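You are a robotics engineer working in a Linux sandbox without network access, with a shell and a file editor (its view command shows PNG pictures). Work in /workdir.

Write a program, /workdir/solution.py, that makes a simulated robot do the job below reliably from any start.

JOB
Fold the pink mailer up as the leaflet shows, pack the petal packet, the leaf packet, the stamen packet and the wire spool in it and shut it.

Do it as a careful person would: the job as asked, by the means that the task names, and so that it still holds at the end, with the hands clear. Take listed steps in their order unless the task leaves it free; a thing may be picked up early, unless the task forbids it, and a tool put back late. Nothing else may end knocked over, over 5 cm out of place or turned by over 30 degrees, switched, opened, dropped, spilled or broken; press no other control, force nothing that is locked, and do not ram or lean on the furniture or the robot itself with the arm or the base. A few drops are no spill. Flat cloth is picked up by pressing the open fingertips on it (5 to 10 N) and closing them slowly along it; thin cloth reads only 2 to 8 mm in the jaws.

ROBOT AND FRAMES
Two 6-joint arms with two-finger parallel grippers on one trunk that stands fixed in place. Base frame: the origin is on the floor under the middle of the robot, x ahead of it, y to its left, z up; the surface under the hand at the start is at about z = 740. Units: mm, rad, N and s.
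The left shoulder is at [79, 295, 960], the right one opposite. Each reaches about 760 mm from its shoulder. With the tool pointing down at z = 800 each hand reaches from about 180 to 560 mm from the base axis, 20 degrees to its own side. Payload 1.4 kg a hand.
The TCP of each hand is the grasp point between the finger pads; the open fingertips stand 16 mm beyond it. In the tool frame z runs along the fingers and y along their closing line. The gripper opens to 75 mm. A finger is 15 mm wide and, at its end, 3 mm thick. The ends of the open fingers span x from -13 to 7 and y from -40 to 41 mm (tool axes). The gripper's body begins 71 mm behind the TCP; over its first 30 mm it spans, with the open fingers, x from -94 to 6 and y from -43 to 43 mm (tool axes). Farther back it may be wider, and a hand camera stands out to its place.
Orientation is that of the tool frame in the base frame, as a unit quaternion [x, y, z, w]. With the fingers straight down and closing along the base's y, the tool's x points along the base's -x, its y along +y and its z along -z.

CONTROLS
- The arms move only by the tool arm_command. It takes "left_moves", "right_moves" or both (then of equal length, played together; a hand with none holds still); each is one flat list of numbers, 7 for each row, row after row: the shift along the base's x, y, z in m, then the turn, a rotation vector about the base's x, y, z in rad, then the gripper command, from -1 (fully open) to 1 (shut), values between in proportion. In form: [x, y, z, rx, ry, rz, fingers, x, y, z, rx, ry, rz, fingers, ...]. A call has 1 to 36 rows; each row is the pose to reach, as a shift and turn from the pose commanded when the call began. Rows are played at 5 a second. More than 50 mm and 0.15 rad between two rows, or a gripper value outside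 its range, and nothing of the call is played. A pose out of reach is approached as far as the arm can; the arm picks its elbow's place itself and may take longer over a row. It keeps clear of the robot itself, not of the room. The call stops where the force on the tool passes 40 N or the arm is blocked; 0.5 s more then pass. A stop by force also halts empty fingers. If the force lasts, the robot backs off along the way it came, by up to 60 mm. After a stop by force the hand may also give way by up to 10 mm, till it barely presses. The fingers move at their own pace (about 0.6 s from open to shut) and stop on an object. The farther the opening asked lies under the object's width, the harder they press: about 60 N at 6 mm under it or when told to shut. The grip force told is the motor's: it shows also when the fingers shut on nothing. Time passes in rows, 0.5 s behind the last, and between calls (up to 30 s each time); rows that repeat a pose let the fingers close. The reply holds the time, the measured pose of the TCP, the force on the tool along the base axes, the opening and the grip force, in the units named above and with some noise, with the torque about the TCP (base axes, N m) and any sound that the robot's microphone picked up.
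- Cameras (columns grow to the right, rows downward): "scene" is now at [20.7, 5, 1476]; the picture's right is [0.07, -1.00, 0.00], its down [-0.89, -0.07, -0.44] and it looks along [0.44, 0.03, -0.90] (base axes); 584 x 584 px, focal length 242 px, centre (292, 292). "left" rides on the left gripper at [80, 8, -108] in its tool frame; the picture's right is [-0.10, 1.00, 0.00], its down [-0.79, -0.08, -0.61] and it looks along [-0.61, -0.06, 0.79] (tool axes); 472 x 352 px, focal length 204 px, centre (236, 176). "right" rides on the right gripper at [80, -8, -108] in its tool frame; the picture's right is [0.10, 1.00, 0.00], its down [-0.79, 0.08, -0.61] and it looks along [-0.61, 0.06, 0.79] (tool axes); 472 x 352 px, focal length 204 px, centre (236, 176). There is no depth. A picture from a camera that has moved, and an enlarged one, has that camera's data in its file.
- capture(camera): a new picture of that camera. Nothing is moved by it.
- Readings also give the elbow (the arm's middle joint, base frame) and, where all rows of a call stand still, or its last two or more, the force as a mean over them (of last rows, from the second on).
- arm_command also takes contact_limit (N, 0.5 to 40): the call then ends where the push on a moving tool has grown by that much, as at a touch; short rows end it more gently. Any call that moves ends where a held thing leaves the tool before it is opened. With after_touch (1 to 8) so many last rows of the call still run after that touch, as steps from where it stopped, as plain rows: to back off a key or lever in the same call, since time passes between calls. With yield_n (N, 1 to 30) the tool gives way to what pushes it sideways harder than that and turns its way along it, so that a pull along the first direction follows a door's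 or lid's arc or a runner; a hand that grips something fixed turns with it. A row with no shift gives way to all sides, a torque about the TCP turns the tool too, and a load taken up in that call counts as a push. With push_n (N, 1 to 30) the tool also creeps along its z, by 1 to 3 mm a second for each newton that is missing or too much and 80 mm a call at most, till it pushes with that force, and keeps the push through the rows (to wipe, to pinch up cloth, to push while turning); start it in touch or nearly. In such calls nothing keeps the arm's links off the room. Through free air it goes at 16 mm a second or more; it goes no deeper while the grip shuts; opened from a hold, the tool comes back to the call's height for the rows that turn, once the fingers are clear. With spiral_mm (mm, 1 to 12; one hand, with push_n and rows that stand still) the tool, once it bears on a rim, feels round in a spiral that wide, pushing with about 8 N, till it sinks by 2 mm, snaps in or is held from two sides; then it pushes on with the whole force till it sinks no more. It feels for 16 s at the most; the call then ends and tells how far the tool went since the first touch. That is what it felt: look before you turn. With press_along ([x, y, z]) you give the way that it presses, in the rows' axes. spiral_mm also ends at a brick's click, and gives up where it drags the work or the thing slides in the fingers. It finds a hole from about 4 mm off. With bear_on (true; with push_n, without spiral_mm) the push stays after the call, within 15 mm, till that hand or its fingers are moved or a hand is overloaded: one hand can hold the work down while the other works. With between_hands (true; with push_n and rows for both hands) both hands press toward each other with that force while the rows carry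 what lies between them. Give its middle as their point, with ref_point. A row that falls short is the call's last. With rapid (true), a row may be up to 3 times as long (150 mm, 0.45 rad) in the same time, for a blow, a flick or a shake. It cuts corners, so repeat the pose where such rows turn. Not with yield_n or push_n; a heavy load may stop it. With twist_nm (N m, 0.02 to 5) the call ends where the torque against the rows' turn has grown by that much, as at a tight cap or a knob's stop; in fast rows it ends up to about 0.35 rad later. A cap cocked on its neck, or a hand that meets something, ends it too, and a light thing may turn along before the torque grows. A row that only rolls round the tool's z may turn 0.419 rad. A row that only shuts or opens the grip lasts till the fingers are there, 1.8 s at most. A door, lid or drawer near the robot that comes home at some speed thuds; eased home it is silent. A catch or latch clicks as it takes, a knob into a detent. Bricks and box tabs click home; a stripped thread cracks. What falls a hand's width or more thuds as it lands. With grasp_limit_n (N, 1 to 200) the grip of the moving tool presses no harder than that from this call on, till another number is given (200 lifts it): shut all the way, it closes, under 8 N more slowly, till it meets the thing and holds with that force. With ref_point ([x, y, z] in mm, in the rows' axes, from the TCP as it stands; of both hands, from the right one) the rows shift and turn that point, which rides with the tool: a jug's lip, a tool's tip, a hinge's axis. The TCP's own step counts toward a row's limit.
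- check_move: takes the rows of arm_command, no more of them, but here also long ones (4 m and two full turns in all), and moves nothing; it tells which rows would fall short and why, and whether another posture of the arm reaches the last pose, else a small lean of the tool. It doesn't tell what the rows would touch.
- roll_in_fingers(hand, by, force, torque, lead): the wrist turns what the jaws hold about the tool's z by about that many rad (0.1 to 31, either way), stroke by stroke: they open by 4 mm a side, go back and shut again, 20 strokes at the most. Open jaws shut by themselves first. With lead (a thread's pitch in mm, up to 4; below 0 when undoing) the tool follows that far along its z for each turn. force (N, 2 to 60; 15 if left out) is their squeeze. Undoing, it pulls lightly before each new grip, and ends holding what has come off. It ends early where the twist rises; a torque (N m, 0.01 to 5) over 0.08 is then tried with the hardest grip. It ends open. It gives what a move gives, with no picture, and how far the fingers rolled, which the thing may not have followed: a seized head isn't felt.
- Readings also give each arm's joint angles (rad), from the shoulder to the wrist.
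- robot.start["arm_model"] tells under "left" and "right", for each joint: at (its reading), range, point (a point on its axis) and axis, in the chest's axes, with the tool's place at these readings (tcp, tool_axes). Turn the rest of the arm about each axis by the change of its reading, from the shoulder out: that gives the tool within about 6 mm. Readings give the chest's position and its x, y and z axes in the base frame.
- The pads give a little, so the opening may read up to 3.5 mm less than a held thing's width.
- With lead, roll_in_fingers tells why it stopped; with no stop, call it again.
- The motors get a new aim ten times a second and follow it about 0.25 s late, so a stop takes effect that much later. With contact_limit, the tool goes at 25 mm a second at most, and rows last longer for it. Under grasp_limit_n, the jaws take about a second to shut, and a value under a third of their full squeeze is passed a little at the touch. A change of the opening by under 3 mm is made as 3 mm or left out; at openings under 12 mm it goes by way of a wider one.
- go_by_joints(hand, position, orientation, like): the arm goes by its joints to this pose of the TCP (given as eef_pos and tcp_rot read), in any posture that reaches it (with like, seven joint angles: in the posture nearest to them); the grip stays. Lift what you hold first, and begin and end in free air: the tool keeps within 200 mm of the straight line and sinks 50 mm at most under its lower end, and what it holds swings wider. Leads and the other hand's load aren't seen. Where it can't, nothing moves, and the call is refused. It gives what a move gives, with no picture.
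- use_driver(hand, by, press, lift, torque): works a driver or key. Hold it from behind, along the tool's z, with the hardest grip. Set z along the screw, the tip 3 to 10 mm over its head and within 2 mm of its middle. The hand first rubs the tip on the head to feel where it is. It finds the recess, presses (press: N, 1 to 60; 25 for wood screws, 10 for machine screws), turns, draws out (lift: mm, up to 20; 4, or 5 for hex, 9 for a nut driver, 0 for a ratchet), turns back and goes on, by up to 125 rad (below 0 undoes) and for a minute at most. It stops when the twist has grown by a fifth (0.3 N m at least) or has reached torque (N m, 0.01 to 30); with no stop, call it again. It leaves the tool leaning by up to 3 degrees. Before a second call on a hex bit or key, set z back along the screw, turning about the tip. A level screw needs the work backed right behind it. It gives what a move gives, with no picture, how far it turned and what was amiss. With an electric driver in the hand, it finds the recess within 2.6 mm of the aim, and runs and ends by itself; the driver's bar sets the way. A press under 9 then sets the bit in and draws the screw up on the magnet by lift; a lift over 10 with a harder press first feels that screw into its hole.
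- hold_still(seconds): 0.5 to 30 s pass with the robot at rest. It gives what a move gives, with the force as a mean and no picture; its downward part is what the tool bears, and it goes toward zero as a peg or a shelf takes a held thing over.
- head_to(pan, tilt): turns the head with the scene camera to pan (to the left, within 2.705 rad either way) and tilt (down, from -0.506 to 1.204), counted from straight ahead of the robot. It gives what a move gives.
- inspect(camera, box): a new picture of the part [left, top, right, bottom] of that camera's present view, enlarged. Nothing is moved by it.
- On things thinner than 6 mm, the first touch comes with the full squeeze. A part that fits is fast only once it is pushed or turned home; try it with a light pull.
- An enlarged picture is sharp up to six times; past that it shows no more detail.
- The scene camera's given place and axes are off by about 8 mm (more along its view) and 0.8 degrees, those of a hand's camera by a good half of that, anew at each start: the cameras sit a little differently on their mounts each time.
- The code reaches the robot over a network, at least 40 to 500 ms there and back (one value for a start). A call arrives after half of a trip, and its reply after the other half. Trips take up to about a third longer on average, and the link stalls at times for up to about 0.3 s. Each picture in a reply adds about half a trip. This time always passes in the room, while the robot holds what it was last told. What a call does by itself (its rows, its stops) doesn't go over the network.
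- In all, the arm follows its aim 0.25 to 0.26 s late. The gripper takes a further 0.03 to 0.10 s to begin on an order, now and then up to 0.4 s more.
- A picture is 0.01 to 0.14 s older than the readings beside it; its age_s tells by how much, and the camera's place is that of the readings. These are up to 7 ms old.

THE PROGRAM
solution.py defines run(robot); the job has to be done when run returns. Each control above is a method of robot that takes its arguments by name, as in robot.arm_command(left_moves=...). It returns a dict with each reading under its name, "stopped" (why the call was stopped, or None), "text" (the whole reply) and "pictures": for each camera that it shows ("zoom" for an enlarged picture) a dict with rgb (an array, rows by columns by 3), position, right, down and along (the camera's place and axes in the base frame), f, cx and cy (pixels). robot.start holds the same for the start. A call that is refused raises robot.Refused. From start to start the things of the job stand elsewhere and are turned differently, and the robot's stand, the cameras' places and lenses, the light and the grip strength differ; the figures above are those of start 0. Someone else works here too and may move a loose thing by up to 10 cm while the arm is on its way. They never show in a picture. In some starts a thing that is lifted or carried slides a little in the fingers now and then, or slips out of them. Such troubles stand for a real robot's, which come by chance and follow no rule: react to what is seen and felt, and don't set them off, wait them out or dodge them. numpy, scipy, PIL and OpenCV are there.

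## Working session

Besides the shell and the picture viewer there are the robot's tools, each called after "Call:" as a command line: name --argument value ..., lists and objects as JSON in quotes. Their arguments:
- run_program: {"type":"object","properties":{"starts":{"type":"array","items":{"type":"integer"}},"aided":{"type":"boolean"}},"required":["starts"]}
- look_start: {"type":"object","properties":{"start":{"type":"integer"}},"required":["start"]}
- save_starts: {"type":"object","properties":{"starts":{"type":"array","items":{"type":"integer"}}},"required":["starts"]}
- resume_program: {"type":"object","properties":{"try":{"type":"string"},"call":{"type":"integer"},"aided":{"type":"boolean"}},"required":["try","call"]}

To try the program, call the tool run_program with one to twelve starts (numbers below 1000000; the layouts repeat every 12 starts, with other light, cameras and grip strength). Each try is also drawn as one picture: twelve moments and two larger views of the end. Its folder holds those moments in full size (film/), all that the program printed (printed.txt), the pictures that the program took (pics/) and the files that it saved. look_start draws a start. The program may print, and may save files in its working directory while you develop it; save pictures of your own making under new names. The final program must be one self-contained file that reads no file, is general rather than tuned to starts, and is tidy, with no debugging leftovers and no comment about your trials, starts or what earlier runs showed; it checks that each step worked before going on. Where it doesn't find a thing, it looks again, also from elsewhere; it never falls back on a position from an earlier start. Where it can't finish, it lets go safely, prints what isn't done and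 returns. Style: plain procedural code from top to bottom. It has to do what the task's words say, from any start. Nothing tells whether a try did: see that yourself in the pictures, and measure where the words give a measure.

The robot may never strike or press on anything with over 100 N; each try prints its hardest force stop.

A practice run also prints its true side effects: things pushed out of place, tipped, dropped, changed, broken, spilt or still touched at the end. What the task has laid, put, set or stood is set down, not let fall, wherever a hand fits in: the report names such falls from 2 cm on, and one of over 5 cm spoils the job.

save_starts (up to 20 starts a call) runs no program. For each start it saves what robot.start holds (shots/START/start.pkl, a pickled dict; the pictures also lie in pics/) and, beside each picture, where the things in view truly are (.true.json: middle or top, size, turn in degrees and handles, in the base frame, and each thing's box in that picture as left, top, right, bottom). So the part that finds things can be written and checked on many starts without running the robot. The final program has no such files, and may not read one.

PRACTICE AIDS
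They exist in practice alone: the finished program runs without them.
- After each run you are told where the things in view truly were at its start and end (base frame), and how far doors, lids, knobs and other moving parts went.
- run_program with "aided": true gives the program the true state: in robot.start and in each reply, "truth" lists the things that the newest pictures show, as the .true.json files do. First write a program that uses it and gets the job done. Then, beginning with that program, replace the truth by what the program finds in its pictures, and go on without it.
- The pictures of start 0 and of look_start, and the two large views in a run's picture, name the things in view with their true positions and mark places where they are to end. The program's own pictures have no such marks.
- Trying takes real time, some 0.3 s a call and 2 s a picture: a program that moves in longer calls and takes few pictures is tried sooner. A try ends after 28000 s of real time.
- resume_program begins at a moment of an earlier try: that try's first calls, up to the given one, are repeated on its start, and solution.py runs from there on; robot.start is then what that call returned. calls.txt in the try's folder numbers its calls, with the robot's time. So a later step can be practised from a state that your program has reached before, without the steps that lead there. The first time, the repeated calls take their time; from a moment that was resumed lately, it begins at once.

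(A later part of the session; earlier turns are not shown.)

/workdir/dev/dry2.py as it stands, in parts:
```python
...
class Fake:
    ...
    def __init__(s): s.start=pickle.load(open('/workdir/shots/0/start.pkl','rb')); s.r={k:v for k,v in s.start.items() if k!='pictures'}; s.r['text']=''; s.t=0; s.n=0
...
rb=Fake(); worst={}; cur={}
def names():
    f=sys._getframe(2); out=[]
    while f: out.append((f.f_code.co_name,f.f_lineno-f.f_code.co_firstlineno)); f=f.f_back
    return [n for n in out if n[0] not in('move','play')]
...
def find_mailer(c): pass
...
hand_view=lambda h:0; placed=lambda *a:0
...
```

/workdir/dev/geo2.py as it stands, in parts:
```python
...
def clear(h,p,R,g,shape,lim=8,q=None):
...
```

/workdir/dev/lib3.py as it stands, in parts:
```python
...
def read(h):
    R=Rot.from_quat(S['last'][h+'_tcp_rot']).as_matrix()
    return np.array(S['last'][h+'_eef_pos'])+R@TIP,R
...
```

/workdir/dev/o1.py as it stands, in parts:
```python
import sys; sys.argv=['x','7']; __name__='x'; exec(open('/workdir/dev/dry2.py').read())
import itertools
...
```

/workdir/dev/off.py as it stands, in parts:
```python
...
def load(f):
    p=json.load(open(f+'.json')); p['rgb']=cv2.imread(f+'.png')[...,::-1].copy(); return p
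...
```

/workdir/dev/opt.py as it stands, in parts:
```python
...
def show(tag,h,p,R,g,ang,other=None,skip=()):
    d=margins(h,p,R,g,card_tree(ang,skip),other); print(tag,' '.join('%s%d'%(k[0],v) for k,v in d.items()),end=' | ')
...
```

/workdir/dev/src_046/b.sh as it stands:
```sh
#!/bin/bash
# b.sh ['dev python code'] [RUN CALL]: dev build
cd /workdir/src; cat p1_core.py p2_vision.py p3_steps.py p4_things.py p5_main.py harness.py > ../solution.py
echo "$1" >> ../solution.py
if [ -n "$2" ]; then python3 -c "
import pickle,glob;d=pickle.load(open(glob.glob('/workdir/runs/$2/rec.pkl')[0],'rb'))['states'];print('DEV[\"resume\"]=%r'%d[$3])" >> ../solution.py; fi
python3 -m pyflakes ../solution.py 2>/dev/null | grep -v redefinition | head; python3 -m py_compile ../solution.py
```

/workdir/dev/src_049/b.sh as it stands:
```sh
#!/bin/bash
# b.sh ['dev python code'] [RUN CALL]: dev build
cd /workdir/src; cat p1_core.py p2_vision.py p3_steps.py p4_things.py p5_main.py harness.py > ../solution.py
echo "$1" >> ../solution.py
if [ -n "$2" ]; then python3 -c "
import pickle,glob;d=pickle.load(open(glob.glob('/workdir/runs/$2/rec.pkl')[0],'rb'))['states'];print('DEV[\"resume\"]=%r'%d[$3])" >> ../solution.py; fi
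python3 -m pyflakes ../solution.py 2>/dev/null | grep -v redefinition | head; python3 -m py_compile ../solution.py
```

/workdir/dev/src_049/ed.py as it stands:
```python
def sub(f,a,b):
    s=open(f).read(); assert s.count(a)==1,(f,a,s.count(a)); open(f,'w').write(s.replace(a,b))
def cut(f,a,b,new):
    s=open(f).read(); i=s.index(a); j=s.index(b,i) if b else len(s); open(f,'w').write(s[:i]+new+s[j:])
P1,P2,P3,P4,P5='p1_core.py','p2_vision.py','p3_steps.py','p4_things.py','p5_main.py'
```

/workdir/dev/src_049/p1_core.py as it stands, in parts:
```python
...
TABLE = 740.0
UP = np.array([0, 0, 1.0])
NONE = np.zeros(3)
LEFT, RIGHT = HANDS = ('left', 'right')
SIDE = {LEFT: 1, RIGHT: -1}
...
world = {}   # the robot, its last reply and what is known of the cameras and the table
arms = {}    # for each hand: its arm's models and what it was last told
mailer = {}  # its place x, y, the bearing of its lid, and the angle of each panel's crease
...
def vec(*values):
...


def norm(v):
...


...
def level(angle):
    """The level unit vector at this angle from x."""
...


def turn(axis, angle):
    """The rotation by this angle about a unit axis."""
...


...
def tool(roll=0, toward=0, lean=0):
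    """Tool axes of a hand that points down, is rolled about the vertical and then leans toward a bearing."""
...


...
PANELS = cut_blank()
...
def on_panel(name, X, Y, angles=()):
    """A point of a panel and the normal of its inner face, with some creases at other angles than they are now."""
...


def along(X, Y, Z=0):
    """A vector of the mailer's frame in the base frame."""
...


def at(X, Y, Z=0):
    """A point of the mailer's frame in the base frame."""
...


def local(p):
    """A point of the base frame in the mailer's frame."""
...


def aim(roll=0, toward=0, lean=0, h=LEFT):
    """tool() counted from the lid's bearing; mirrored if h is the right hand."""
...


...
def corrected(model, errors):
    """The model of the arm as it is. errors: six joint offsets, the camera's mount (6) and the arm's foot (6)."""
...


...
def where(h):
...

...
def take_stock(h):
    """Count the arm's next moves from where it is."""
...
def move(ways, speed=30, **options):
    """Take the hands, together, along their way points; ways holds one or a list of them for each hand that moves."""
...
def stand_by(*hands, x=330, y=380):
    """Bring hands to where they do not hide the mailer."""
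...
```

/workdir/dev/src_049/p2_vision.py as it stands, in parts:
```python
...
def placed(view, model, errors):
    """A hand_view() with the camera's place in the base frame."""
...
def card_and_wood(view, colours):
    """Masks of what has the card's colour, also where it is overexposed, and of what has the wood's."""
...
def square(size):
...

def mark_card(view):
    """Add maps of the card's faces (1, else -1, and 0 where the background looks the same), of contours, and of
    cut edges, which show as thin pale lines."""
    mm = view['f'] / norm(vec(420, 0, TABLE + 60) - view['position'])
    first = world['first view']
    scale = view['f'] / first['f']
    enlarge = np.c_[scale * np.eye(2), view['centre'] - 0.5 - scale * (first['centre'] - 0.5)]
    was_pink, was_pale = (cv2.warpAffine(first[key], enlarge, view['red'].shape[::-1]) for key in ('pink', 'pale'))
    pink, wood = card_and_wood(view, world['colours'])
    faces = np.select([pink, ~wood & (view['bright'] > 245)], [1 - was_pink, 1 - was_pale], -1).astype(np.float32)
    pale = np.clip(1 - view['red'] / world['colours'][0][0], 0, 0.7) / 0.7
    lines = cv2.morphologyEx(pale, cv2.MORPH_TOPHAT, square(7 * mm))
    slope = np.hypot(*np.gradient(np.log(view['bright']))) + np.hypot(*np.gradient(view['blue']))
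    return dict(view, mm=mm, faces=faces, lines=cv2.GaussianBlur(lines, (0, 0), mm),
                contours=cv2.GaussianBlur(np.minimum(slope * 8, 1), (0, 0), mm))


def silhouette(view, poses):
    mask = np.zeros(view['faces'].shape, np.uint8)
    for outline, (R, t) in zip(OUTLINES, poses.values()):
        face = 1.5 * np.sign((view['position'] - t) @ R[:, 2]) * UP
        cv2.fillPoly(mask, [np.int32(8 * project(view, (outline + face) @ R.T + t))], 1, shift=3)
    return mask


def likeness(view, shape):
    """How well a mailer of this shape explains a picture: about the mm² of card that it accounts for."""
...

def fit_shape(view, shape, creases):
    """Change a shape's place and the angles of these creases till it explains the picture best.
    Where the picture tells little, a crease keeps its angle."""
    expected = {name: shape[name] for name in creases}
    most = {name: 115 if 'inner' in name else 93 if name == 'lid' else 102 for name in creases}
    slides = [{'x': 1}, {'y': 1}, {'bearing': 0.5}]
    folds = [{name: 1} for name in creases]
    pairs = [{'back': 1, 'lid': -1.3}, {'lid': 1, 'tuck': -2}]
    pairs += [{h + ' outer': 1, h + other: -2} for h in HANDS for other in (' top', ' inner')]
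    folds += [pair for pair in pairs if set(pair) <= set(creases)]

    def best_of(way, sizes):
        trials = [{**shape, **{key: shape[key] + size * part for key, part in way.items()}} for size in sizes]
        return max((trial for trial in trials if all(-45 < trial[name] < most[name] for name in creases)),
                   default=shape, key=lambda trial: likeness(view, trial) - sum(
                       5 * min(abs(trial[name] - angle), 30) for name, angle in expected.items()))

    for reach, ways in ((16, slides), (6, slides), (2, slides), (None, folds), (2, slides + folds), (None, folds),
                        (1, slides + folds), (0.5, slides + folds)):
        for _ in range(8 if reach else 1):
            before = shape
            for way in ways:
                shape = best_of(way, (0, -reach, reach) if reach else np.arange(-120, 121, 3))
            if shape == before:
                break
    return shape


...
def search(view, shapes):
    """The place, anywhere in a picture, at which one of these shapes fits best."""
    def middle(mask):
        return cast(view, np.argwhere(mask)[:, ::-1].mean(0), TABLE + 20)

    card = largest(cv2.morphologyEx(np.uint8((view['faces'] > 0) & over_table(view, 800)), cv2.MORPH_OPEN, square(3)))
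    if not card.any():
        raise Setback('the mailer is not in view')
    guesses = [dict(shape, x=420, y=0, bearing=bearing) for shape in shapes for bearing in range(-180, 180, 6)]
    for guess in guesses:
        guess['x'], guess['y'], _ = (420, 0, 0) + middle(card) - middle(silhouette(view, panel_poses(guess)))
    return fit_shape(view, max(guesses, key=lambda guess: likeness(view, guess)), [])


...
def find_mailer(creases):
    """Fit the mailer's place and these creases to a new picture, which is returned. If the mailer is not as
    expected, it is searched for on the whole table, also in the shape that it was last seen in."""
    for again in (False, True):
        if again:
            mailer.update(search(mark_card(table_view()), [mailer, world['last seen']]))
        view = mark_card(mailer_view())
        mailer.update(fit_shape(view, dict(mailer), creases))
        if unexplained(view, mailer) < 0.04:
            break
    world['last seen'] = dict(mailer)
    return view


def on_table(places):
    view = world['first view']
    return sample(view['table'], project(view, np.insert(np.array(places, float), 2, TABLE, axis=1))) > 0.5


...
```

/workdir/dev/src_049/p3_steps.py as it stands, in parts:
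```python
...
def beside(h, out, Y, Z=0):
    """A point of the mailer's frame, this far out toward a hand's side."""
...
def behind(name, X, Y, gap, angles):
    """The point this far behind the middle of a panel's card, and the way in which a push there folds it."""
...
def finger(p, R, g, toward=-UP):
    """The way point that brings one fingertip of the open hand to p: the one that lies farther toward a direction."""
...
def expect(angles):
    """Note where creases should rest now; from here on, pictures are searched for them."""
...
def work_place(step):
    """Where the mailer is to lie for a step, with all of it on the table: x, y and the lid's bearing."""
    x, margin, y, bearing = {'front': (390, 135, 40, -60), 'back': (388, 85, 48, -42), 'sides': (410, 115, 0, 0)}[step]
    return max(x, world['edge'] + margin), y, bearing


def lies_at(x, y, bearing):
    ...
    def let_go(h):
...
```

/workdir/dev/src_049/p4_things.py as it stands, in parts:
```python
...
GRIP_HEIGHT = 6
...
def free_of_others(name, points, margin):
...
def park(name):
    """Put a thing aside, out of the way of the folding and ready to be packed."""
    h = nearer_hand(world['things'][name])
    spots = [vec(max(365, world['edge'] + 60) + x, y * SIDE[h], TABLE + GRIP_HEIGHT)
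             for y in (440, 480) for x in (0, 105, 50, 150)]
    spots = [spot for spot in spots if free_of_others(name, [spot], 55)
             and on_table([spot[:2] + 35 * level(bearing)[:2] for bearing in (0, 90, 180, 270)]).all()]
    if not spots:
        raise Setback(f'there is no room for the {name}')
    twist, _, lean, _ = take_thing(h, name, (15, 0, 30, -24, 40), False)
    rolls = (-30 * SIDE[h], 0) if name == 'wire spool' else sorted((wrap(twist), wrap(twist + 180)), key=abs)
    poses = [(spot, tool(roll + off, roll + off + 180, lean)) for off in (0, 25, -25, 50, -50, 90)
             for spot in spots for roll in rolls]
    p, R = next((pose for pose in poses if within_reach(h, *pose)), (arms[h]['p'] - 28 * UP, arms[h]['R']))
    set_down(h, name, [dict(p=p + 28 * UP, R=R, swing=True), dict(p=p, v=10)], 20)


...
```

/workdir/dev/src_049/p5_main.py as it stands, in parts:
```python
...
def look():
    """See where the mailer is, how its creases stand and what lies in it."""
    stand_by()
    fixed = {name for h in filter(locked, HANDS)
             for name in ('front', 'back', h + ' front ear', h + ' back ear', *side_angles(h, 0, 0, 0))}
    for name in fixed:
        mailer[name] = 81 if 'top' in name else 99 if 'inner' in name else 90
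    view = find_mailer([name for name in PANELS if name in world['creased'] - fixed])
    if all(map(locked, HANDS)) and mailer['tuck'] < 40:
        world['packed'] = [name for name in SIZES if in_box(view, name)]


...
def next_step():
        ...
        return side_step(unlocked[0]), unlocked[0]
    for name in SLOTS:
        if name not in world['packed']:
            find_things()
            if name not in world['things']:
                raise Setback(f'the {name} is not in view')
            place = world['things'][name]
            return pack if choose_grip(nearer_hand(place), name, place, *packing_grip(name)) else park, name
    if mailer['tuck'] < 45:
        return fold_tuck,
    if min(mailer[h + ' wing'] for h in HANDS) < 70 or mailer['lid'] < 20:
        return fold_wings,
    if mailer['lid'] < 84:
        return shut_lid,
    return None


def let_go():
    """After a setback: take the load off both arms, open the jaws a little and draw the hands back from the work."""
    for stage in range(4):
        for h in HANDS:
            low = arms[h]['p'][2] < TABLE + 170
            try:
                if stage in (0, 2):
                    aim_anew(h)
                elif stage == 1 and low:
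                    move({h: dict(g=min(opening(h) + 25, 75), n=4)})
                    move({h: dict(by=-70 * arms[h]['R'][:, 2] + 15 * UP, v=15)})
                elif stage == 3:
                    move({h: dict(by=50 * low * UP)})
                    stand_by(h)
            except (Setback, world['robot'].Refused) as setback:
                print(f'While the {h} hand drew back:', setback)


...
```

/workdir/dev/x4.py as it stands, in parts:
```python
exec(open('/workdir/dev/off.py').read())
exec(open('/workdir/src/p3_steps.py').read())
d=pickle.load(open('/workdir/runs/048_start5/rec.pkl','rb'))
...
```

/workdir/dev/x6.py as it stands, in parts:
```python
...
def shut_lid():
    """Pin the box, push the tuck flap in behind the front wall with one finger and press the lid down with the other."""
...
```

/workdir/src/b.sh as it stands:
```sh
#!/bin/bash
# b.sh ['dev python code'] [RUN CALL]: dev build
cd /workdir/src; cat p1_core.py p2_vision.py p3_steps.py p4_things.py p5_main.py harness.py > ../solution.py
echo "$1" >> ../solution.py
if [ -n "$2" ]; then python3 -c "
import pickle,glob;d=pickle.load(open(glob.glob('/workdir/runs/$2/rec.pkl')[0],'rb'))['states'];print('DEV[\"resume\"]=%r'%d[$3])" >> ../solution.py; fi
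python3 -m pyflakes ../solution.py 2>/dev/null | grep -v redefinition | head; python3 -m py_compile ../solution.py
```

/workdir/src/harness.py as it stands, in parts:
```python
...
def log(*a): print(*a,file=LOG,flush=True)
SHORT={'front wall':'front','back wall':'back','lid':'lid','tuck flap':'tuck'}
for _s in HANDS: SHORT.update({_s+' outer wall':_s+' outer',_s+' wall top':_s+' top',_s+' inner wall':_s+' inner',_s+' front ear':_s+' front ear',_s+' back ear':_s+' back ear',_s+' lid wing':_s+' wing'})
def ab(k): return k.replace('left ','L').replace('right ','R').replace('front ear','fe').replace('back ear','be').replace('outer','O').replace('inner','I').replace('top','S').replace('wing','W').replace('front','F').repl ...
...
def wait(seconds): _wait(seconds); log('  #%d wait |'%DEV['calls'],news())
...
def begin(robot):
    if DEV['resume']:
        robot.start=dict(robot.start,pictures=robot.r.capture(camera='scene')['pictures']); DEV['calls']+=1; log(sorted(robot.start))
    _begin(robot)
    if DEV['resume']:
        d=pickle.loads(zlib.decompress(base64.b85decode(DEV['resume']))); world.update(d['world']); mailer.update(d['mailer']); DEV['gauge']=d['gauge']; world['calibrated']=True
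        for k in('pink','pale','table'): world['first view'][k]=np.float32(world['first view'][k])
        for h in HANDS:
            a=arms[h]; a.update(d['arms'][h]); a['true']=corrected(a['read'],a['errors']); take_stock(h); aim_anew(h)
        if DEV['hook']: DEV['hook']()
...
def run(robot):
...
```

```bash
cd /workdir; cat dev/x6.py; cat dev/mont.py; cat dev/dry2.py; ls runs/052_start21/pics | head -50 | tr '\n' ' '
```

```text
def pics(): hand_view(LEFT); hand_view(RIGHT); scene_view([at(0,0,80)+150*level(b) for b in(0,90,180,270)])
def shut_lid():
    """Pin the box, push the tuck flap in behind the front wall with one finger and press the lid down with the other."""
    def on_tuck(lid, tuck, gap=0, g=36, steep=55):
        p, normal = on_panel('tuck', 0, 263, {'lid': lid, 'tuck': tuck})
        moment = 164 * np.clip(np.radians(tuck - rest + 22), 0, 0.58 + 0.004 * tuck) * (tuck > rest)
        down, back, _ = level(min(tuck + lid - 90, steep))
        return dict(finger(p - normal * (gap + 3 + 3 * max(0, -normal[2] - 0.6)), R, g), n=3,
                    F=moment / 34 * along(0, back, -down))

    def on_lid(lid, g, force):
        p, normal = behind('lid', 0, 209, 2.5, {'lid': lid})
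        return dict(finger(p, R, g, UP), F=normal * force, n=3)

    lid, rest, R = mailer['lid'], mailer['tuck'], aim(90, 180, 48)
    R = turn(R[:, 1] * np.sign(R[2, 1]), 15) @ R
    move({LEFT: [dict(p=at(-150, 0, 85), R=aim(90, 90, 35), g=56, at=NONE, swing=True), dict(p=at(-105, 0, 76), v=20),
                 dict(p=at(-91.5, 0, 74), n=3), dict(by=-5 * UP, n=2), dict(F=-5 * UP, n=2), dict(F=-22 * UP, n=4)],
          RIGHT: [dict(on_tuck(lid, rest, 50), swing=True, n=0), dict(on_tuck(lid, rest, 8), v=20, n=0)]},
         grasp_limit_n=200)
    expect({'lid': 90, 'tuck': 90})
    pics()
    for stage in ((lid, rest), (lid + 1, 80), (lid + 2, 92), (46, 104), (47, 116)): move({RIGHT: on_tuck(*stage)})
    pics()
    for stage in ((54, 116), (61, 114), (68, 112)): move({RIGHT: on_tuck(*stage,0,33,50)}); log(iv(world['reply']['right_wrist_force']))
    pics(); raise Quit
    move({RIGHT: [on_lid(*stage) for stage in ((70, 45, 2.5), (74, 60, 3), (82, 60, 3), (90, 60, 3.5), (92, 60, 7))]})
    move({LEFT: [dict(F=NONE, n=3), dict(by=along(-30, 0, 40))]})
    wait(5)
    move({RIGHT: [dict(F=NONE, n=3), dict(by=along(0, -10, 15), v=5), dict(by=along(30, -10, 70))]})


import sys,glob,os
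from PIL import Image,ImageDraw
# mont.py RUN cols size [ids or pattern...]
run=sys.argv[1]
d=sorted(glob.glob('/workdir/runs/*'))[-1] if run=='last' else glob.glob(f'/workdir/runs/{run}*')[0]
cols=int(sys.argv[2]); sz=int(sys.argv[3])
fs=[f for f in sorted(glob.glob(d+'/pics/*.png')) if not os.path.basename(f).startswith('000')]
a=sys.argv[4:]
if a:
    if ':' in a[0]:
        i,j=a[0].split(':'); fs=fs[int(i) if i else None:int(j) if j else None]
    else: fs=[f for f in fs if any((x.isdigit() and int(os.path.basename(f).split('_')[0])==int(x)) or (not x.isdigit() and x in f) for x in a)]
rows=(len(fs)+cols-1)//cols
W=Image.new('RGB',(cols*sz,rows*sz))
for i,f in enumerate(fs):
    m=Image.open(f).convert('RGB'); k=sz/max(m.size); m=m.resize((int(m.size[0]*k),int(m.size[1]*k)),Image.LANCZOS)
    ImageDraw.Draw(m).text((3,3),os.path.basename(f)[:-4],fill=(255,255,0))
    W.paste(m,((i%cols)*sz,(i//cols)*sz))
W.save('/workdir/v.png'); print(d,len(fs))
# dry2.py START [steps to check...]: dry run without pictures; reports clearances of free-air rows
import sys,pickle,json
import numpy as np
for f in('p1_core','p2_vision','p3_steps','p4_things','p5_main'): exec(compile(open('/workdir/src/%s.py'%f).read(),f,'exec'))
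exec(open('/workdir/dev/geo2.py').read())
S0=int(sys.argv[1]); CHECK=sys.argv[2:]; EDGE=[210,210,210,215,260,220,310,295,195,200,210,210][S0]
t=json.load(open('/workdir/shots/%d/pics/000_scene.true.json'%S0)); TR={x['name']:x for x in (t if isinstance(t,list) else t.get('things',t))}
TH={n:vec(*TR[n]['centre'][:2],TR[n]['yaw']) for n in SIZES}
class Fake:
    Refused=KeyboardInterrupt
    def __init__(s): s.start=pickle.load(open('/workdir/shots/0/start.pkl','rb')); s.r={k:v for k,v in s.start.items() if k!='pictures'}; s.r['text']=''; s.t=0; s.n=0
    def arm_command(s,**kw): s.n+=1; return s.r
    def hold_still(s,seconds): s.t+=seconds; return s.r
    def go_by_joints(s,**k): return s.r
rb=Fake(); worst={}; cur={}
def names():
    f=sys._getframe(2); out=[]
    while f: out.append((f.f_code.co_name,f.f_lineno-f.f_code.co_firstlineno)); f=f.f_back
    return [n for n in out if n[0] not in('move','play')]
_lay=lay_rows
def lay_rows(h,pts,speed):
    keep=dict(arms[h]); out=[]
    for w in pts:
        rs=_lay(h,[w,dict(n=1)] if w is not pts[-1] else [w],speed); rs=rs if w is pts[-1] else rs[:-1]
        for r in rs:
            r['free']=bool(w.get('swing')); p,R=pose(arms[h]['true'],r['q']); e=norm(p-r['p']),np.degrees(norm(to_rotvec(R@r['R'].T)))
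            if e[0]>2 or e[1]>4 and not(r['free'] and r is not rs[-1]): k=h[0]+' UNREACH %s:%d'%names()[0]; worst[k]=max(worst.get(k,(0,)),(round(sum(e)),round(e[0]),pts.index(w) if 0 else [x is w for x in pts].index(True)))
        arms[h].update(rs[-1]); out+=rs
    arms[h].update(keep); return out
_play=play
def play(steps,options):
    nm=names()[0]; tag='%s:%d'%nm; rb.t+=len(steps)*.2+.8
    if cur.get('step') in CHECK or 'all' in CHECK:
      for i,st in enumerate(steps):
        cl={}
        for h in HANDS:
            r=st.get(h,arms[h]); p,R=pose(arms[h]['true'],r['q']); P=hand_cloud(h,*r['told'],r['g'])[1][::3]; cl[h]=np.vstack([P,arm_cloud(arms[h]['read'],r['motors'],16)])
            if h not in st: continue
            d=norm(np.maximum(abs(P)-(160,450,850),0)).min(); note={'plate':d} if d<25 else {}
            if r.get('free') or nm[0] in('set_down','take_thing',*CHECK[1:]) or nm==('take_panel',2) : note.update(clear(h,p,R,r['g'],mailer,lim=12 if r.get('free') else 3,q=r['q']))
            for k,v in note.items(): k='%s %s %s'%(tag,h[0],k); worst[k]=min(worst.get(k,99),round(v))
        d=cKDTree(cl[LEFT]).query(cl[RIGHT],distance_upper_bound=60)[0].min()
        if d<35:
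            j=cKDTree(cl[LEFT]).query(cl[RIGHT])[0].argmin(); worst[tag+' hands']=min(worst.get(tag+' hands',(99,)),(round(d),*[int(x) for x in local(cl[RIGHT][j])]))
    world['clicks'][world['listening']]+=2*(nm[0]=='press_side'); rb.r['right_finger_force']=9
    for h,r in steps[-1].items():
        a=arms[h]; pu,w=torques(a['read'],r['q'],r['F'],r['at']); q=r['q']-FLEX*(w-pu)+BACKLASH*r['way']; p,R=pose(a['read'],q); g=r['g']
        if g==0: g={'get_under_front':66,'take_thing':cur.get('w',0),'set_down':cur.get('w',0)}.get(nm[0],2)
        rb.r.update({h+'_joint angles':list(np.insert(q,2,0)),h+'_eef_pos':p-R@TIP,h+'_tcp_rot':Rotation.from_matrix(R).as_quat(),h+'_opening':g})
    _play(steps,options)
def calibrate():
    m=TR['pink mailer']; mailer.update({n:0 for n in PANELS if n!='floor'},x=m['centre'][0],y=m['centre'][1],bearing=wrap(m['yaw']+90)); world.update(calibrated=True,edge=EDGE,packed=[]); stand_by()
    for h in HANDS: arms[h]['colours']=0
def find_mailer(c): pass
def in_box(v,n): return n not in TH
def find_things(): world['things']=dict(TH)
def on_table(p): return np.array([EDGE<x and -650<y<520 for x,y in p])
hand_view=lambda h:0; placed=lambda *a:0
def find_thing(v,n,c): return TH[n].copy()
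_cg=choose_grip
def choose_grip(*a):
    r=_cg(*a)
    if r: cur.update(w=r[1],grip=(r[1],r[0],r[2]))
    return r
def perform(step):
    n=cur['step']=step[0].__name__; t0=time.time(); step[0](*step[1:]); note=''
    if n=='fold_ears': mailer['back']=86
    if n=='fold_side': mailer[step[1]+' outer']=90
    if n=='pack': del TH[step[1]]
    if n=='park':
        a=arms[nearer_hand(TH[step[1]])]; TH[step[1]]=vec(*a['p'][:2],np.degrees(np.arctan2(-a['R'][0,1],a['R'][1,1]))-cur['grip'][1]); note=(np.round(cur['grip']),TH[step[1]].round())
    stand_by(); print(n,*[a for a in step[1:] if isinstance(a,str)],'t=%.0f n=%d'%(rb.t,rb.n),*note,worst or ''); worst.clear()
import time
if __name__=='__main__': run(rb)
443_scene.json 443_scene.png 447_zoom.json 447_zoom.png 449_left.json 449_left.png 450_right.json 450_right.png 451_zoom.json 451_zoom.png 457_left.json 457_left.png 458_right.json 458_right.png 459_zoom.json 459_zoom.png 463_left.json 463_left.png 464_right.json 464_right.png 465_zoom.json 465_zoom.png 
```

```bash
cd /workdir; python3 dev/mont.py 052_start21 3 480 449 450 451 457 458 459 463 464 465; cat dev/geo2.py
```

```text
/workdir/runs/052_start21 9
# hand/arm clouds for the new source
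from scipy.spatial import cKDTree
V=vec
def unit(v): return v/norm(v)
_g=open('/workdir/dev/geo.py').read(); exec(_g[_g.index('def hand_parts'):_g.index('def arm_cloud')]); exec(_g[_g.index('def poly_dist'):_g.index('def clear')])
def arm_cloud(m,q,step=9):
    p,R,ax,pt=chain(m,q); d=ax[4]*np.sign(ax[4]@(pt[4]-pt[5]))
    return np.vstack([tube(pt[4]-d*5,pt[4]+d*58,32,step),tube(pt[3]-ax[3]*45,pt[3]+ax[3]*45,34,step),tube(pt[3],pt[2],36,step*2),tube(pt[3],pt[4]+d*20,25,step)])
def clear(h,p,R,g,shape,lim=8,q=None):
    N,P=hand_cloud(h,p,R,g); out={}
    if q is not None: A=arm_cloud(arms[h]['true'],q,7); N=np.r_[N,['arm']*len(A)]; P=np.vstack([P,A])
    for n,(Rp,t) in panel_poses(shape).items():
        Q=(P-t)@Rp; m=abs(Q[:,2])<lim+2
        if not m.any(): continue
        e=poly_dist(Q[m,:2],PANELS[n][3]); z=abs(Q[m,2])-1.5
        d=np.where(z<1.2,e,np.hypot(np.maximum(e,0),z)); d=np.where((z<1.2)&(e<0)&(N[m]=='tip'),z,d)
        for part in set(N[m][d<lim]): out[n+'/'+part]=round(d[N[m]==part].min())
    for part in set(N[P[:,2]<TABLE+lim]): out['table/'+part]=round(P[N==part,2].min()-TABLE)
    return out
def render(hands,shape,az=200,el=35,size=480,scale=.8,ctr=None):
    a,e=np.radians(az),np.radians(el); v=V(np.cos(a)*np.cos(e),np.sin(a)*np.cos(e),np.sin(e)); r=unit(np.cross(UP,v)); u=np.cross(v,r); ctr=at(0,0,60) if ctr is None else ctr
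    pts=[];col=[]
    for n,(Rp,t) in panel_poses(shape).items():
        poly=np.array(PANELS[n][3]); lo,hi=poly.min(0),poly.max(0); G=np.stack(np.meshgrid(np.arange(lo[0],hi[0],.7),np.arange(lo[1],hi[1],.7)),-1).reshape(-1,2)
        d=poly_dist(G,poly); G=G[d<0]; pts.append(t+np.c_[G,0*G[:,0]]@Rp.T); col.append(np.where(d[d<0,None]>-1.5,V(90,60,130),V(200,170,245)*(.65+.35*abs(Rp[:,2]@unit(V(.3,.5,1))))))
    for h,p,R,g,q in hands:
        for n,c in hand_parts(g,h):
            P=cloud(c,1.0); pts.append(p+P@R.T); k=V(110,110,110)+(V(60,0,0) if h=='left' else V(0,50,0)); col.append(k*(.55+.6*((P-P.mean(0))@R.T@unit(V(.3,.2,1))/60+.5).clip(0,1))[:,None])
        P=arm_cloud(arms[h]['true'],q,3); pts.append(P); col.append(P*0+(V(150,110,110) if h=='left' else V(110,150,110))*(.8+.4*np.sin(P[:,2:]/25)))
    P=np.vstack(pts)-ctr; C=np.vstack(col); o=np.argsort(P@v); x=(size/2+scale*P[o]@r).astype(int); y=(size/2-scale*P[o]@u).astype(int); m=(x>=0)&(x<size-1)&(y>=0)&(y<size-1)
    im=np.full((size,size,3),235,np.uint8)
    for dx,dy in((1,0),(0,1),(0,0)): im[y[m]+dy,x[m]+dx]=C[o][m].clip(0,255)
    return im
```

View /workdir/v.png

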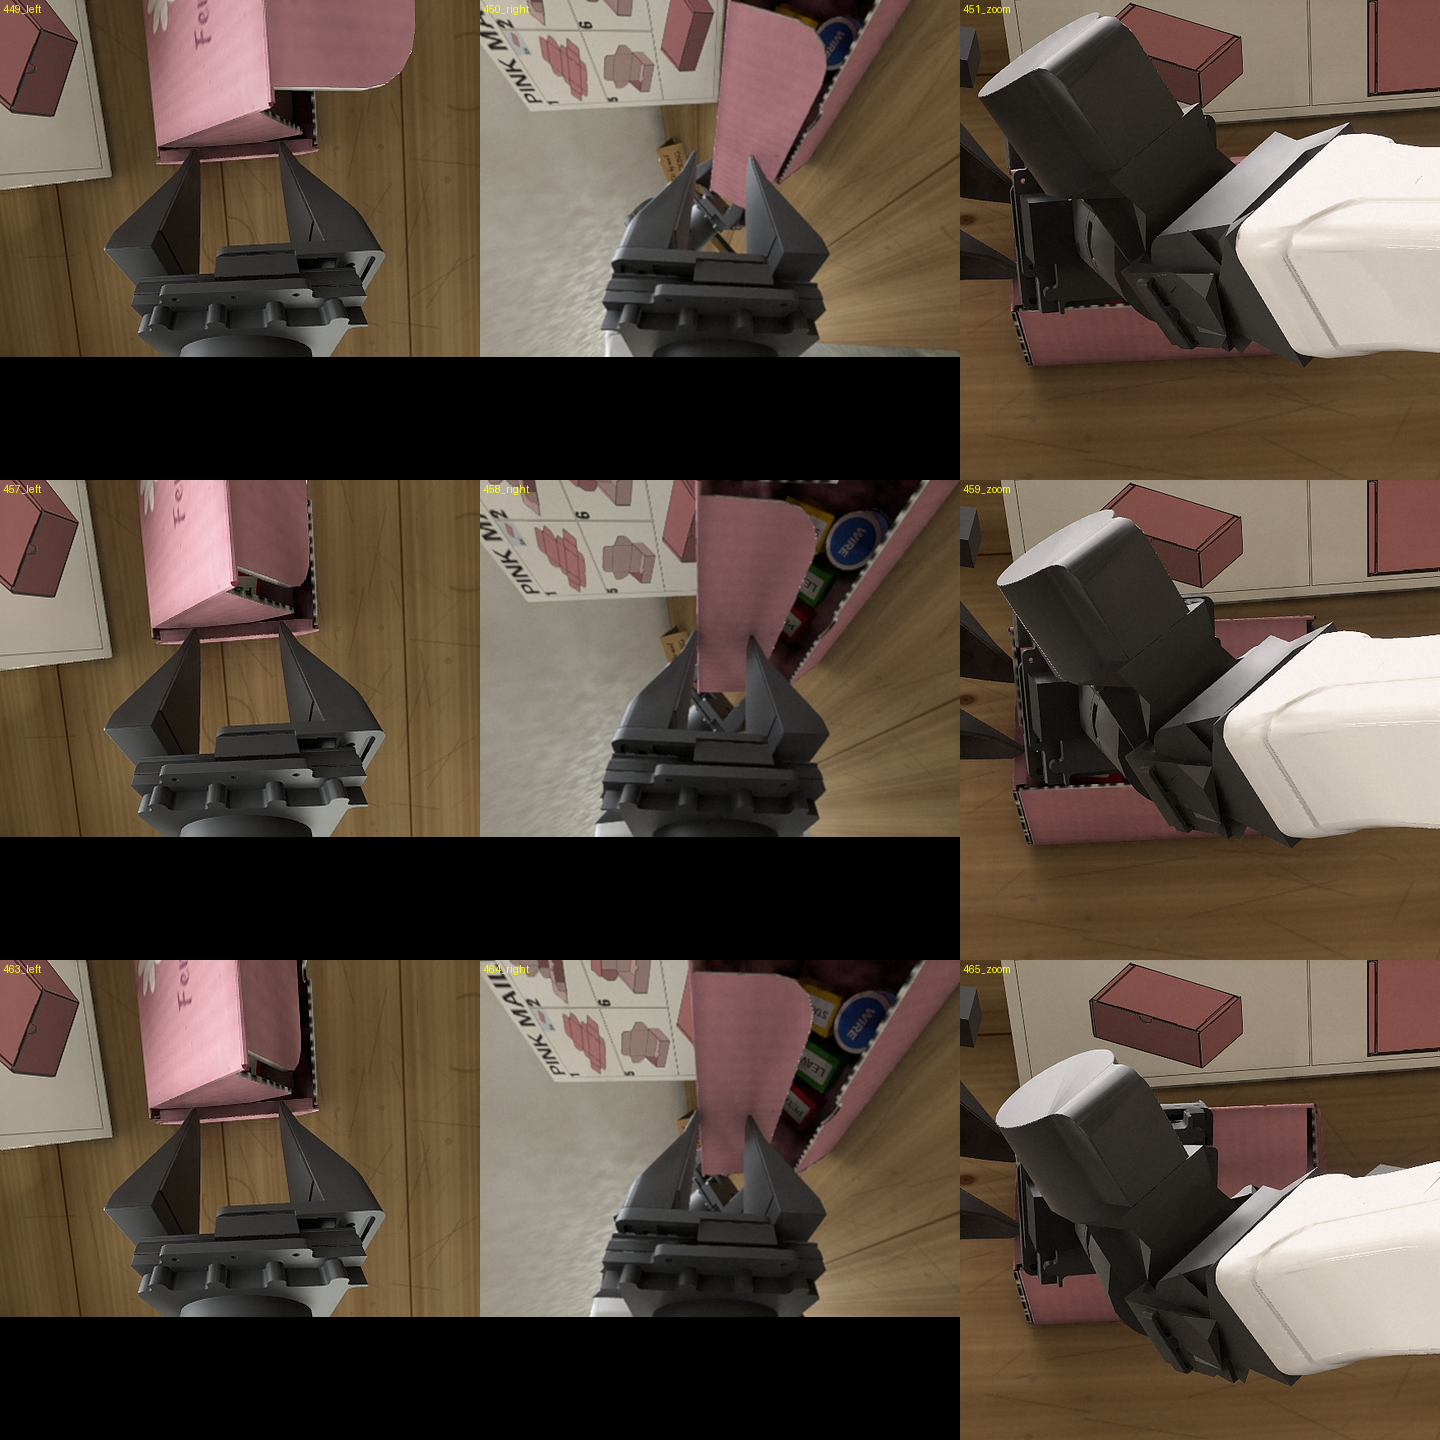

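```bash
cd /workdir/src; cat ed.py; cat > /tmp/e1.py <<'EOF'
from ed import *
# --- vision: several views
cut(P2,"def mark_card(view):","def silhouette(view, poses):",'''def mark_card(view, colours=None):
    """Add maps of the card's faces (1, else -1, and 0 where the background may look the same), of contours, and of
    cut edges, which show as thin pale lines. Colours are given for the picture of a hand's camera."""
    mm = view['f'] / norm(vec(420, 0, TABLE + 60) - view['position'])
    was_pink, was_pale = 0, 1
    if colours is None:
        colours, first = world['colours'], world['first view']
        scale = view['f'] / first['f']
        enlarge = np.c_[scale * np.eye(2), view['centre'] - 0.5 - scale * (first['centre'] - 0.5)]
        was_pink, was_pale = (cv2.warpAffine(first[key], enlarge, view['red'].shape[::-1]) for key in ('pink', 'pale'))
    pink, wood = card_and_wood(view, colours)
    faces = np.select([pink, ~wood & (view['bright'] > 245)], [1 - was_pink, 1 - was_pale], -1).astype(np.float32)
    pale = np.clip(1 - view['red'] / colours[0][0], 0, 0.7) / 0.7
    lines = cv2.morphologyEx(pale, cv2.MORPH_TOPHAT, square(7 * mm))
    slope = np.hypot(*np.gradient(np.log(view['bright']))) + np.hypot(*np.gradient(view['blue']))
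    return dict(view, mm=mm, faces=faces, lines=cv2.GaussianBlur(lines, (0, 0), mm),
                contours=cv2.GaussianBlur(np.minimum(slope * 8, 1), (0, 0), mm))


''')
sub(P2,'''def fit_shape(view, shape, creases):
    """Change a shape's place and the angles of these creases till it explains the picture best.
    Where the picture tells little, a crease keeps its angle."""''','''def fit_shape(views, shape, creases):
    """Change a shape's place and the angles of these creases till it explains the pictures best.
    Where they tell little, a crease keeps its angle."""''')
sub(P2,"key=lambda trial: likeness(view, trial) - sum(","key=lambda trial: sum(likeness(view, trial) for view in views) - sum(")
sub(P2,"return fit_shape(view, max(guesses","return fit_shape([view], max(guesses")
sub(P2,"mailer.update(fit_shape(view, dict(mailer), creases))","mailer.update(fit_shape([view], dict(mailer), creases))")
sub(P2,"def on_table(places):",'''def side_view():
    """A picture of the box from the left, where the angles of its lid and tuck flap show."""
    p = vec(min(mailer['x'] - 40, 480), mailer['y'] + 215, TABLE + 205)
    move({LEFT: [dict(p=p, R=tool(90, 90, 68), g=75, swing=True), dict(n=1)]}, speed=40)
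    return mark_card(placed(hand_view(LEFT), arms[LEFT]['true'], arms[LEFT]['errors']), arms[LEFT]['colours'])


def on_table(places):''')
sub(P5,'''    view = find_mailer([name for name in PANELS if name in world['creased'] - fixed])
    if all(map(locked, HANDS)) and mailer['tuck'] < 40:
''','''    creases, expected = [name for name in PANELS if name in world['creased'] - fixed], dict(mailer)
    view = find_mailer(creases)
    if 'tuck' in creases:
        shape = {**mailer, **{name: expected[name] for name in creases}}
        mailer.update(fit_shape([view, side_view()], shape, creases))
        stand_by(LEFT)
    elif all(map(locked, HANDS)):
''')
cut(P5,"    if mailer['tuck'] < 45:","def let_go():",'''    if mailer['lid'] < 20 or min(mailer[h + ' wing'] for h in HANDS) < 70:
        return fold_tuck if mailer['tuck'] < 45 and mailer['lid'] < 20 else fold_wings,
    if mailer['lid'] + mailer['tuck'] < 160:
        if not lies_at(*work_place('lid')):
            return draw_box,
        return tuck_in if mailer['lid'] < 58 else lift_lid,
    return (press_lid,) if mailer['lid'] < 87 else None


''')
sub(P3,'''    x, margin, y, bearing = {'front': (390, 135, 40, -60), 'back': (388, 85, 48, -42), 'sides': (410, 115, 0, 0)}[step]
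''','''    x, margin, y, bearing = {'front': (390, 135, 40, -60), 'back': (388, 85, 48, -42), 'sides': (410, 115, 0, 0),
                             'lid': (465, 0, 0, 0)}[step]
''')
s=open(P3).read(); s=s[:s.index("def shut_lid():")]+'''def draw_box():
    """Hold the box lightly between both hands and draw it to where they can shut it."""
    def at_side(h, out, Z=45, force=0):
        return dict(p=beside(h, out, -10, Z), R=aim(90, 90, 45, h), g=60, at=NONE, F=along(force * SIDE[h], 0))

    move({h: [dict(at_side(h, 160, 80), swing=True), dict(at_side(h, 118), v=20), dict(at_side(h, 104), v=6),
              dict(at_side(h, 104, force=2.5), n=3)] for h in HANDS})
    mailer.update(zip(('x', 'y', 'bearing'), work_place('lid')))
    move({h: [dict(at_side(h, 104, force=2.5), n=10), dict(n=2), dict(at_side(h, 106), n=3),
              dict(at_side(h, 150, 80), n=4)] for h in HANDS})


def on_lid(lid, force):
    """The way point of the right hand's upper finger on the lid."""
    p, normal = behind('lid', 0, 209, 2.5, {'lid': lid})
    return dict(finger(p, from_front(), 60, UP), F=normal * force, n=3)


def from_front():
    R = aim(90, 180, 48)
    return turn(R[:, 1] * np.sign(R[2, 1]), 15) @ R


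def tuck_in():
    """Pin the box, push the tuck flap in behind the front wall with one finger and lower the lid with the other."""
    def on_tuck(lid, tuck, gap=0, g=36, steep=55):
        p, normal = on_panel('tuck', 0, 263, {'lid': lid, 'tuck': tuck})
        moment = 164 * np.clip(np.radians(tuck - rest + 22), 0, 0.58 + 0.004 * tuck) * (tuck > rest)
        down, back, _ = level(min(tuck + lid - 90, steep))
        return dict(finger(p - normal * (gap + 3 + 3 * max(0, -normal[2] - 0.6)), from_front(), g), n=3,
                    F=moment / 34 * along(0, back, -down))

    lid, rest = mailer['lid'], mailer['tuck']
    move({LEFT: [dict(p=at(-150, 5, 90), R=aim(90, 90, 18), g=56, at=NONE, swing=True), dict(p=at(-108, 5, 76), v=20),
                 dict(p=at(-97.5, 5, 72), n=3), dict(by=-5 * UP, n=2), dict(F=-5 * UP, n=2), dict(F=-18 * UP, n=4)],
          RIGHT: [dict(on_tuck(lid, rest, 50), swing=True, n=0), dict(on_tuck(lid, rest, 8), v=20, n=0)]},
         grasp_limit_n=200)
    if local(where(LEFT)[0])[2] > 56:
        move({RIGHT: [on_tuck(*stage) for stage in ((lid, rest), (lid + 1, 80), (lid + 2, 92), (46, 104), (47, 116))]})
        move({RIGHT: [on_tuck(*stage, 0, 33, 50) for stage in ((54, 116), (61, 114), (68, 112))]})
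    if 70 < local(where(RIGHT)[0])[2] < 103:
        expect({'lid': 90, 'tuck': 90})
        move({RIGHT: [dict(on_lid(70, 2.5), g=45), on_lid(74, 3), on_lid(82, 3)]})
        move({LEFT: [dict(F=NONE, n=3), dict(by=along(-30, 0, 40))]})
        press_home()
    else:
        move({RIGHT: [on_tuck(45, 95), on_tuck(45, 65, 15), on_tuck(45, 65, 60)]})
        move({LEFT: [dict(F=NONE, n=3), dict(by=along(-30, 0, 40))]})


def press_home():
    move({RIGHT: [on_lid(90, 3.5), on_lid(92, 7)]})
    wait(5)
    move({RIGHT: [dict(F=NONE, n=3), dict(by=along(0, -10, 15), v=5), dict(by=along(30, -10, 70))]})


def press_lid():
    """Press down a lid whose tuck flap is in."""
    start = on_lid(mailer['lid'], 0)
    move({RIGHT: [dict(start, by=along(0, -20, 60), swing=True, n=0), dict(start, by=10 * UP, n=0), start]})
    expect({'lid': 90, 'tuck': 90})
    press_home()


def lift_lid():
    """Raise the lid again with a finger under its tuck flap, which has missed the box."""
    def under(lid, force=0):
        p, normal = on_panel('tuck', 0, 272, {'lid': lid})
        return dict(finger(p + 5 * normal, aim(90, 180, 72), 75, -UP), F=force * UP, v=10)

    start = under(mailer['lid'])
    move({RIGHT: [dict(start, by=along(0, -60, -5), swing=True, v=30), dict(start, by=-5 * UP, v=15)]})
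    expect({'lid': 45, 'tuck': 55})
    move({RIGHT: [under(lid, 0.5) for lid in (60, 45, 30)] + [under(45), dict(by=along(0, -50))]})


'''
open(P3,'w').write(s)
# --- parking
sub(P4,'''    spots = [vec(max(365, world['edge'] + 60) + x, y * SIDE[h], TABLE + GRIP_HEIGHT)
             for y in (440, 480) for x in (0, 105, 50, 150)]
    spots = [spot for spot in spots if free_of_others(name, [spot], 55)
''','''    spots = [vec(400 + x, y * SIDE[h], TABLE + GRIP_HEIGHT) for y in (440, 480) for x in (0, 105, 50, 150, -45)]
    spots = [spot for spot in spots if free_of_others(name, [spot], 55)
''')
EOF
python3 /tmp/e1.py; cd ..; cat > dev/dry3.py <<'EOF'
# dry3.py 'code' [starts]: dry run of code with the calibrations of run 049
import sys,base64,zlib
code=sys.argv[1]; STARTS=[int(a) for a in sys.argv[2:]] or range(12,24); sys.argv=['x','0','all']
src=open('/workdir/dev/dry2.py').read().replace("if __name__=='__main__': run(rb)","")
exec(src)
def state_of(s,i=-1,run='049'):
    d=pickle.load(open('/workdir/runs/%s_start%d/rec.pkl'%(run,s),'rb'))['states']; return pickle.loads(zlib.decompress(base64.b85decode(d[sorted(d)[i]])))
_p2=play
def play(steps,options):
    for st in steps:
        for h,r in st.items():
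            if r['q'][2]<.8: k='%s:%d %s j3'%(*names()[0],h[0]); worst[k]=min(worst.get(k,9),round(r['q'][2],2))
    _p2(steps,options)
def report(*a): print(*a,worst); worst.clear()
BOX=dict(front=90,back=90,lid=42,tuck=63,x=535,y=0,bearing=0)
for h in HANDS: BOX.update({h+' outer':90,h+' top':81,h+' inner':99,h+' front ear':90,h+' back ear':90,h+' wing':88})
for S in STARTS:
    rb.__init__(); begin(rb); d=state_of(S); world.update(d['world']); mailer.update(d['mailer'])
    for h in HANDS: a=arms[h]; a.update(d['arms'][h]); a['true']=corrected(a['read'],a['errors']); take_stock(h)
    cur['step']='x'; stand_by(); worst.clear()
    try: exec(code)
    except Setback as e: report(S,'SETBACK',e)
EOF
python3 dev/dry3.py "mailer.update(BOX,x=545); draw_box(); report(S,'draw'); stand_by(); worst.clear(); tuck_in(); report('  tuck')" 12 13 14 17 21
```

```text
def sub(f,a,b):
    s=open(f).read(); assert s.count(a)==1,(f,a,s.count(a)); open(f,'w').write(s.replace(a,b))
def cut(f,a,b,new):
    s=open(f).read(); i=s.index(a); j=s.index(b,i) if b else len(s); open(f,'w').write(s[:i]+new+s[j:])
P1,P2,P3,P4,P5='p1_core.py','p2_vision.py','p3_steps.py','p4_things.py','p5_main.py'Traceback (most recent call last):
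  File "/tmp/e1.py", line 1, in <module>
    from ed import *
ModuleNotFoundError: No module named 'ed'
Traceback (most recent call last):
  File "/workdir/dev/dry3.py", line 21, in <module>
    try: exec(code)
         ~~~~^^^^^^
  File "<string>", line 1, in <module>
NameError: name 'draw_box' is not defined
```

```bash
cd /workdir/src; PYTHONPATH=. python3 /tmp/e1.py; cd ..; python3 dev/dry3.py "mailer.update(BOX,x=545); draw_box(); report(S,'draw'); stand_by(); worst.clear(); tuck_in(); report('  tuck')" 12 13 14 17 21
```

```text
12 draw {}
  tuck {'tuck_in:10 hands': (34, -9, -45, 180)}
13 draw {}
  tuck {'tuck_in:10 hands': (27, -29, -42, 195), 'tuck_in:15 hands': (28, -34, -53, 135), 'tuck_in:16 hands': (23, -49, -64, 140), 'tuck_in:19 hands': (25, -49, -70, 133)}
14 draw {}
  tuck {'tuck_in:10 hands': (28, -10, -54, 190), 'tuck_in:15 hands': (27, -22, -72, 137), 'tuck_in:16 hands': (24, -36, -79, 144), 'tuck_in:19 hands': (25, -25, -76, 131)}
17 draw {}
  tuck {}
21 draw {}
  tuck {}
```

```bash
cd /workdir; grep -h -i "NOTE" runs/049_start*/log.txt | sed -E 's/NOTE [0-9]+ //; s/row [0-9]+/row N/; s/[0-9]+ (mm|N)/X/g' | cut -c1-200 | sort | uniq -c | sort -rn | head -12; cat > dev/dry4.py <<'EOF'
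import re,sys
exec(open('/workdir/dev/dry3.py').read().split("for S in STARTS:")[0])
base=open('/workdir/src/p3_steps.py').read()
def load(S):
    rb.__init__(); begin(rb); d=state_of(S); world.update(d['world']); mailer.update(d['mailer'])
    for h in HANDS: a=arms[h]; a.update(d['arms'][h]); a['true']=corrected(a['read'],a['errors']); take_stock(h)
    cur['step']='x'; stand_by(); worst.clear()
def variant(*subs):
    s=base
    for a,b in subs: assert a in s,a; s=s.replace(a,b)
    exec(compile(s,'v','exec'),globals())
exec(code)
EOF
python3 dev/dry4.py "
for lean,Y,x,rot in ((35,0,535,15),(18,5,465,15),(24,12,465,15),(18,12,465,25),(24,12,480,25)):
    variant(('aim(90, 90, 18)','aim(90, 90, %d)'%lean),('-97.5, 5,','-97.5, %d,'%Y),('R[2, 1]), 15)','R[2, 1]), %d)'%rot)); out=[]; other=set()
    for S in (13,14,15,16,18,19,20,22,23):
        load(S); mailer.update(BOX,x=x); tuck_in(); out.append(min([v[0] for k,v in worst.items() if 'hands' in k],default=35)); other|={(k,v) for k,v in worst.items() if 'hands' not in k}
    print(lean,Y,x,rot,out,sorted(other)[:6])
"
```

```text
     24   ['heard: click, click']
     16   ['stopped in row N (left hand): the arm was blocked (hand on something outside); the commanded pose is now the measured one']
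      1   ['stopped in row N (right hand): the held thing left the tool; the commanded pose is now the measured one']
      1   ['stopped in row N (right hand): the force on the tool passed its limit at X (the readings are from after the stop); the commanded pose is now the measured one']
      1   ['stopped in row N (right hand): the arm was blocked (hand on something outside); the commanded pose is now the measured one']
      1   ['right hand out of reach, approached as far as the arm can: row N (row 18: the arm is stretched; short by 5.X and 0.017 rad)']
35 0 535 15 [35, 35, 35, 35, 35, 35, 35, 35, 35] []
18 5 465 15 [23, 24, 23, 29, 32, 30, 28, 35, 25] []
24 12 465 15 [35, 35, 35, 35, 35, 35, 35, 35, 35] []
18 12 465 25 [35, 35, 28, 35, 35, 34, 35, 35, 28] []
24 12 480 25 [35, 35, 35, 35, 35, 35, 35, 35, 35] []
```

```bash
cd /workdir/src; python3 - <<'EOF'
from ed import *
s=open(P3).read()
s=s.replace("dict(p=at(-150, 5, 90), R=aim(90, 90, 18), g=56,","dict(p=at(-150, 12, 90), R=aim(90, 90, 24), g=48,").replace("at(-108, 5, 76)","at(-108, 12, 76)").replace("at(-97.5, 5, 72)","at(-98, 12, 73)")
open(P3,'w').write(s)
sub('harness.py',"d=pickle.loads(zlib.decompress(base64.b85decode(DEV['resume'])));","key=min(DEV['resume'],key=lambda t:abs(t-robot.start['time_s'])); log('resume',key,robot.start['time_s']); d=pickle.loads(zlib.decompress(base64.b85decode(DEV['resume'][key])));")
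open('b.sh','w').write('''#!/bin/bash
# b.sh ['dev python code'] [RUN LOOK]...: dev build
cd /workdir/src; cat p1_core.py p2_vision.py p3_steps.py p4_things.py p5_main.py harness.py > ../solution.py
echo "$1" >> ../solution.py; shift
if [ -n "$1" ]; then python3 - "$@" >> ../solution.py <<'EOP'
import pickle,sys,re
a=sys.argv[1:]; out={}
for run,n in zip(a[::2],a[1::2]):
    t=int(re.search(r'LOOK #%s t=(\\d+)'%n,open('/workdir/runs/%s/log.txt'%run).read()).group(1)); assert all(abs(t-u)>4 for u in out)
    out[t]=pickle.load(open('/workdir/runs/%s/rec.pkl'%run,'rb'))['states'][int(n)]
print('DEV["resume"]=%r'%out)
EOP
fi
python3 -m pyflakes ../solution.py 2>/dev/null | grep -v redefinition | head; python3 -m py_compile ../solution.py
''')
EOF
cd ..; python3 dev/dry4.py "
res={}
for S in range(12,24):
    load(S); world['things']={}
    for h in HANDS:
      for x in (355,400,450,505,550):
        for y in (440,480):
            ok=[choose_grip(h,n,vec(x+dx,y*SIDE[h],yaw),*packing_grip(n)) is not None for n in ('petal packet','stamen packet','wire spool') for dx,yaw in ((-10,8),(-10,-8),(10,8))]
            res.setdefault((x,y),[]).append(np.mean(ok))
for k,v in res.items(): print(k,np.round(np.mean(v),2),np.round(min(v),2))
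"
```

```text
(355, 440) 0.62 0.33
(355, 480) 0.83 0.56
(400, 440) 1.0 1.0
(400, 480) 1.0 1.0
(450, 440) 1.0 1.0
(450, 480) 1.0 1.0
(505, 440) 1.0 1.0
(505, 480) 1.0 1.0
(550, 440) 1.0 1.0
(550, 480) 1.0 1.0
```

```bash
cd /workdir/src; sed -i 's/for x in (0, 105, 50, 150, -45)\]/for x in (0, 105, 50, 150)]/' p4_things.py; cd ..; grep -h "LOOK #\(385\|416\|364\|394\) " runs/049_start{21,16,23}/log.txt | cut -c1-30; src/b.sh "" 049_start21 385 049_start16 416 049_start23 364 049_start21 394
```

```text
LOOK #385 t=1007 F=90 K=90 lid
LOOK #394 t=1041 F=90 K=90 lid
LOOK #416 t=1113 F=90 K=90 lid
LOOK #364 t=904 F=90 K=90 lid=
```

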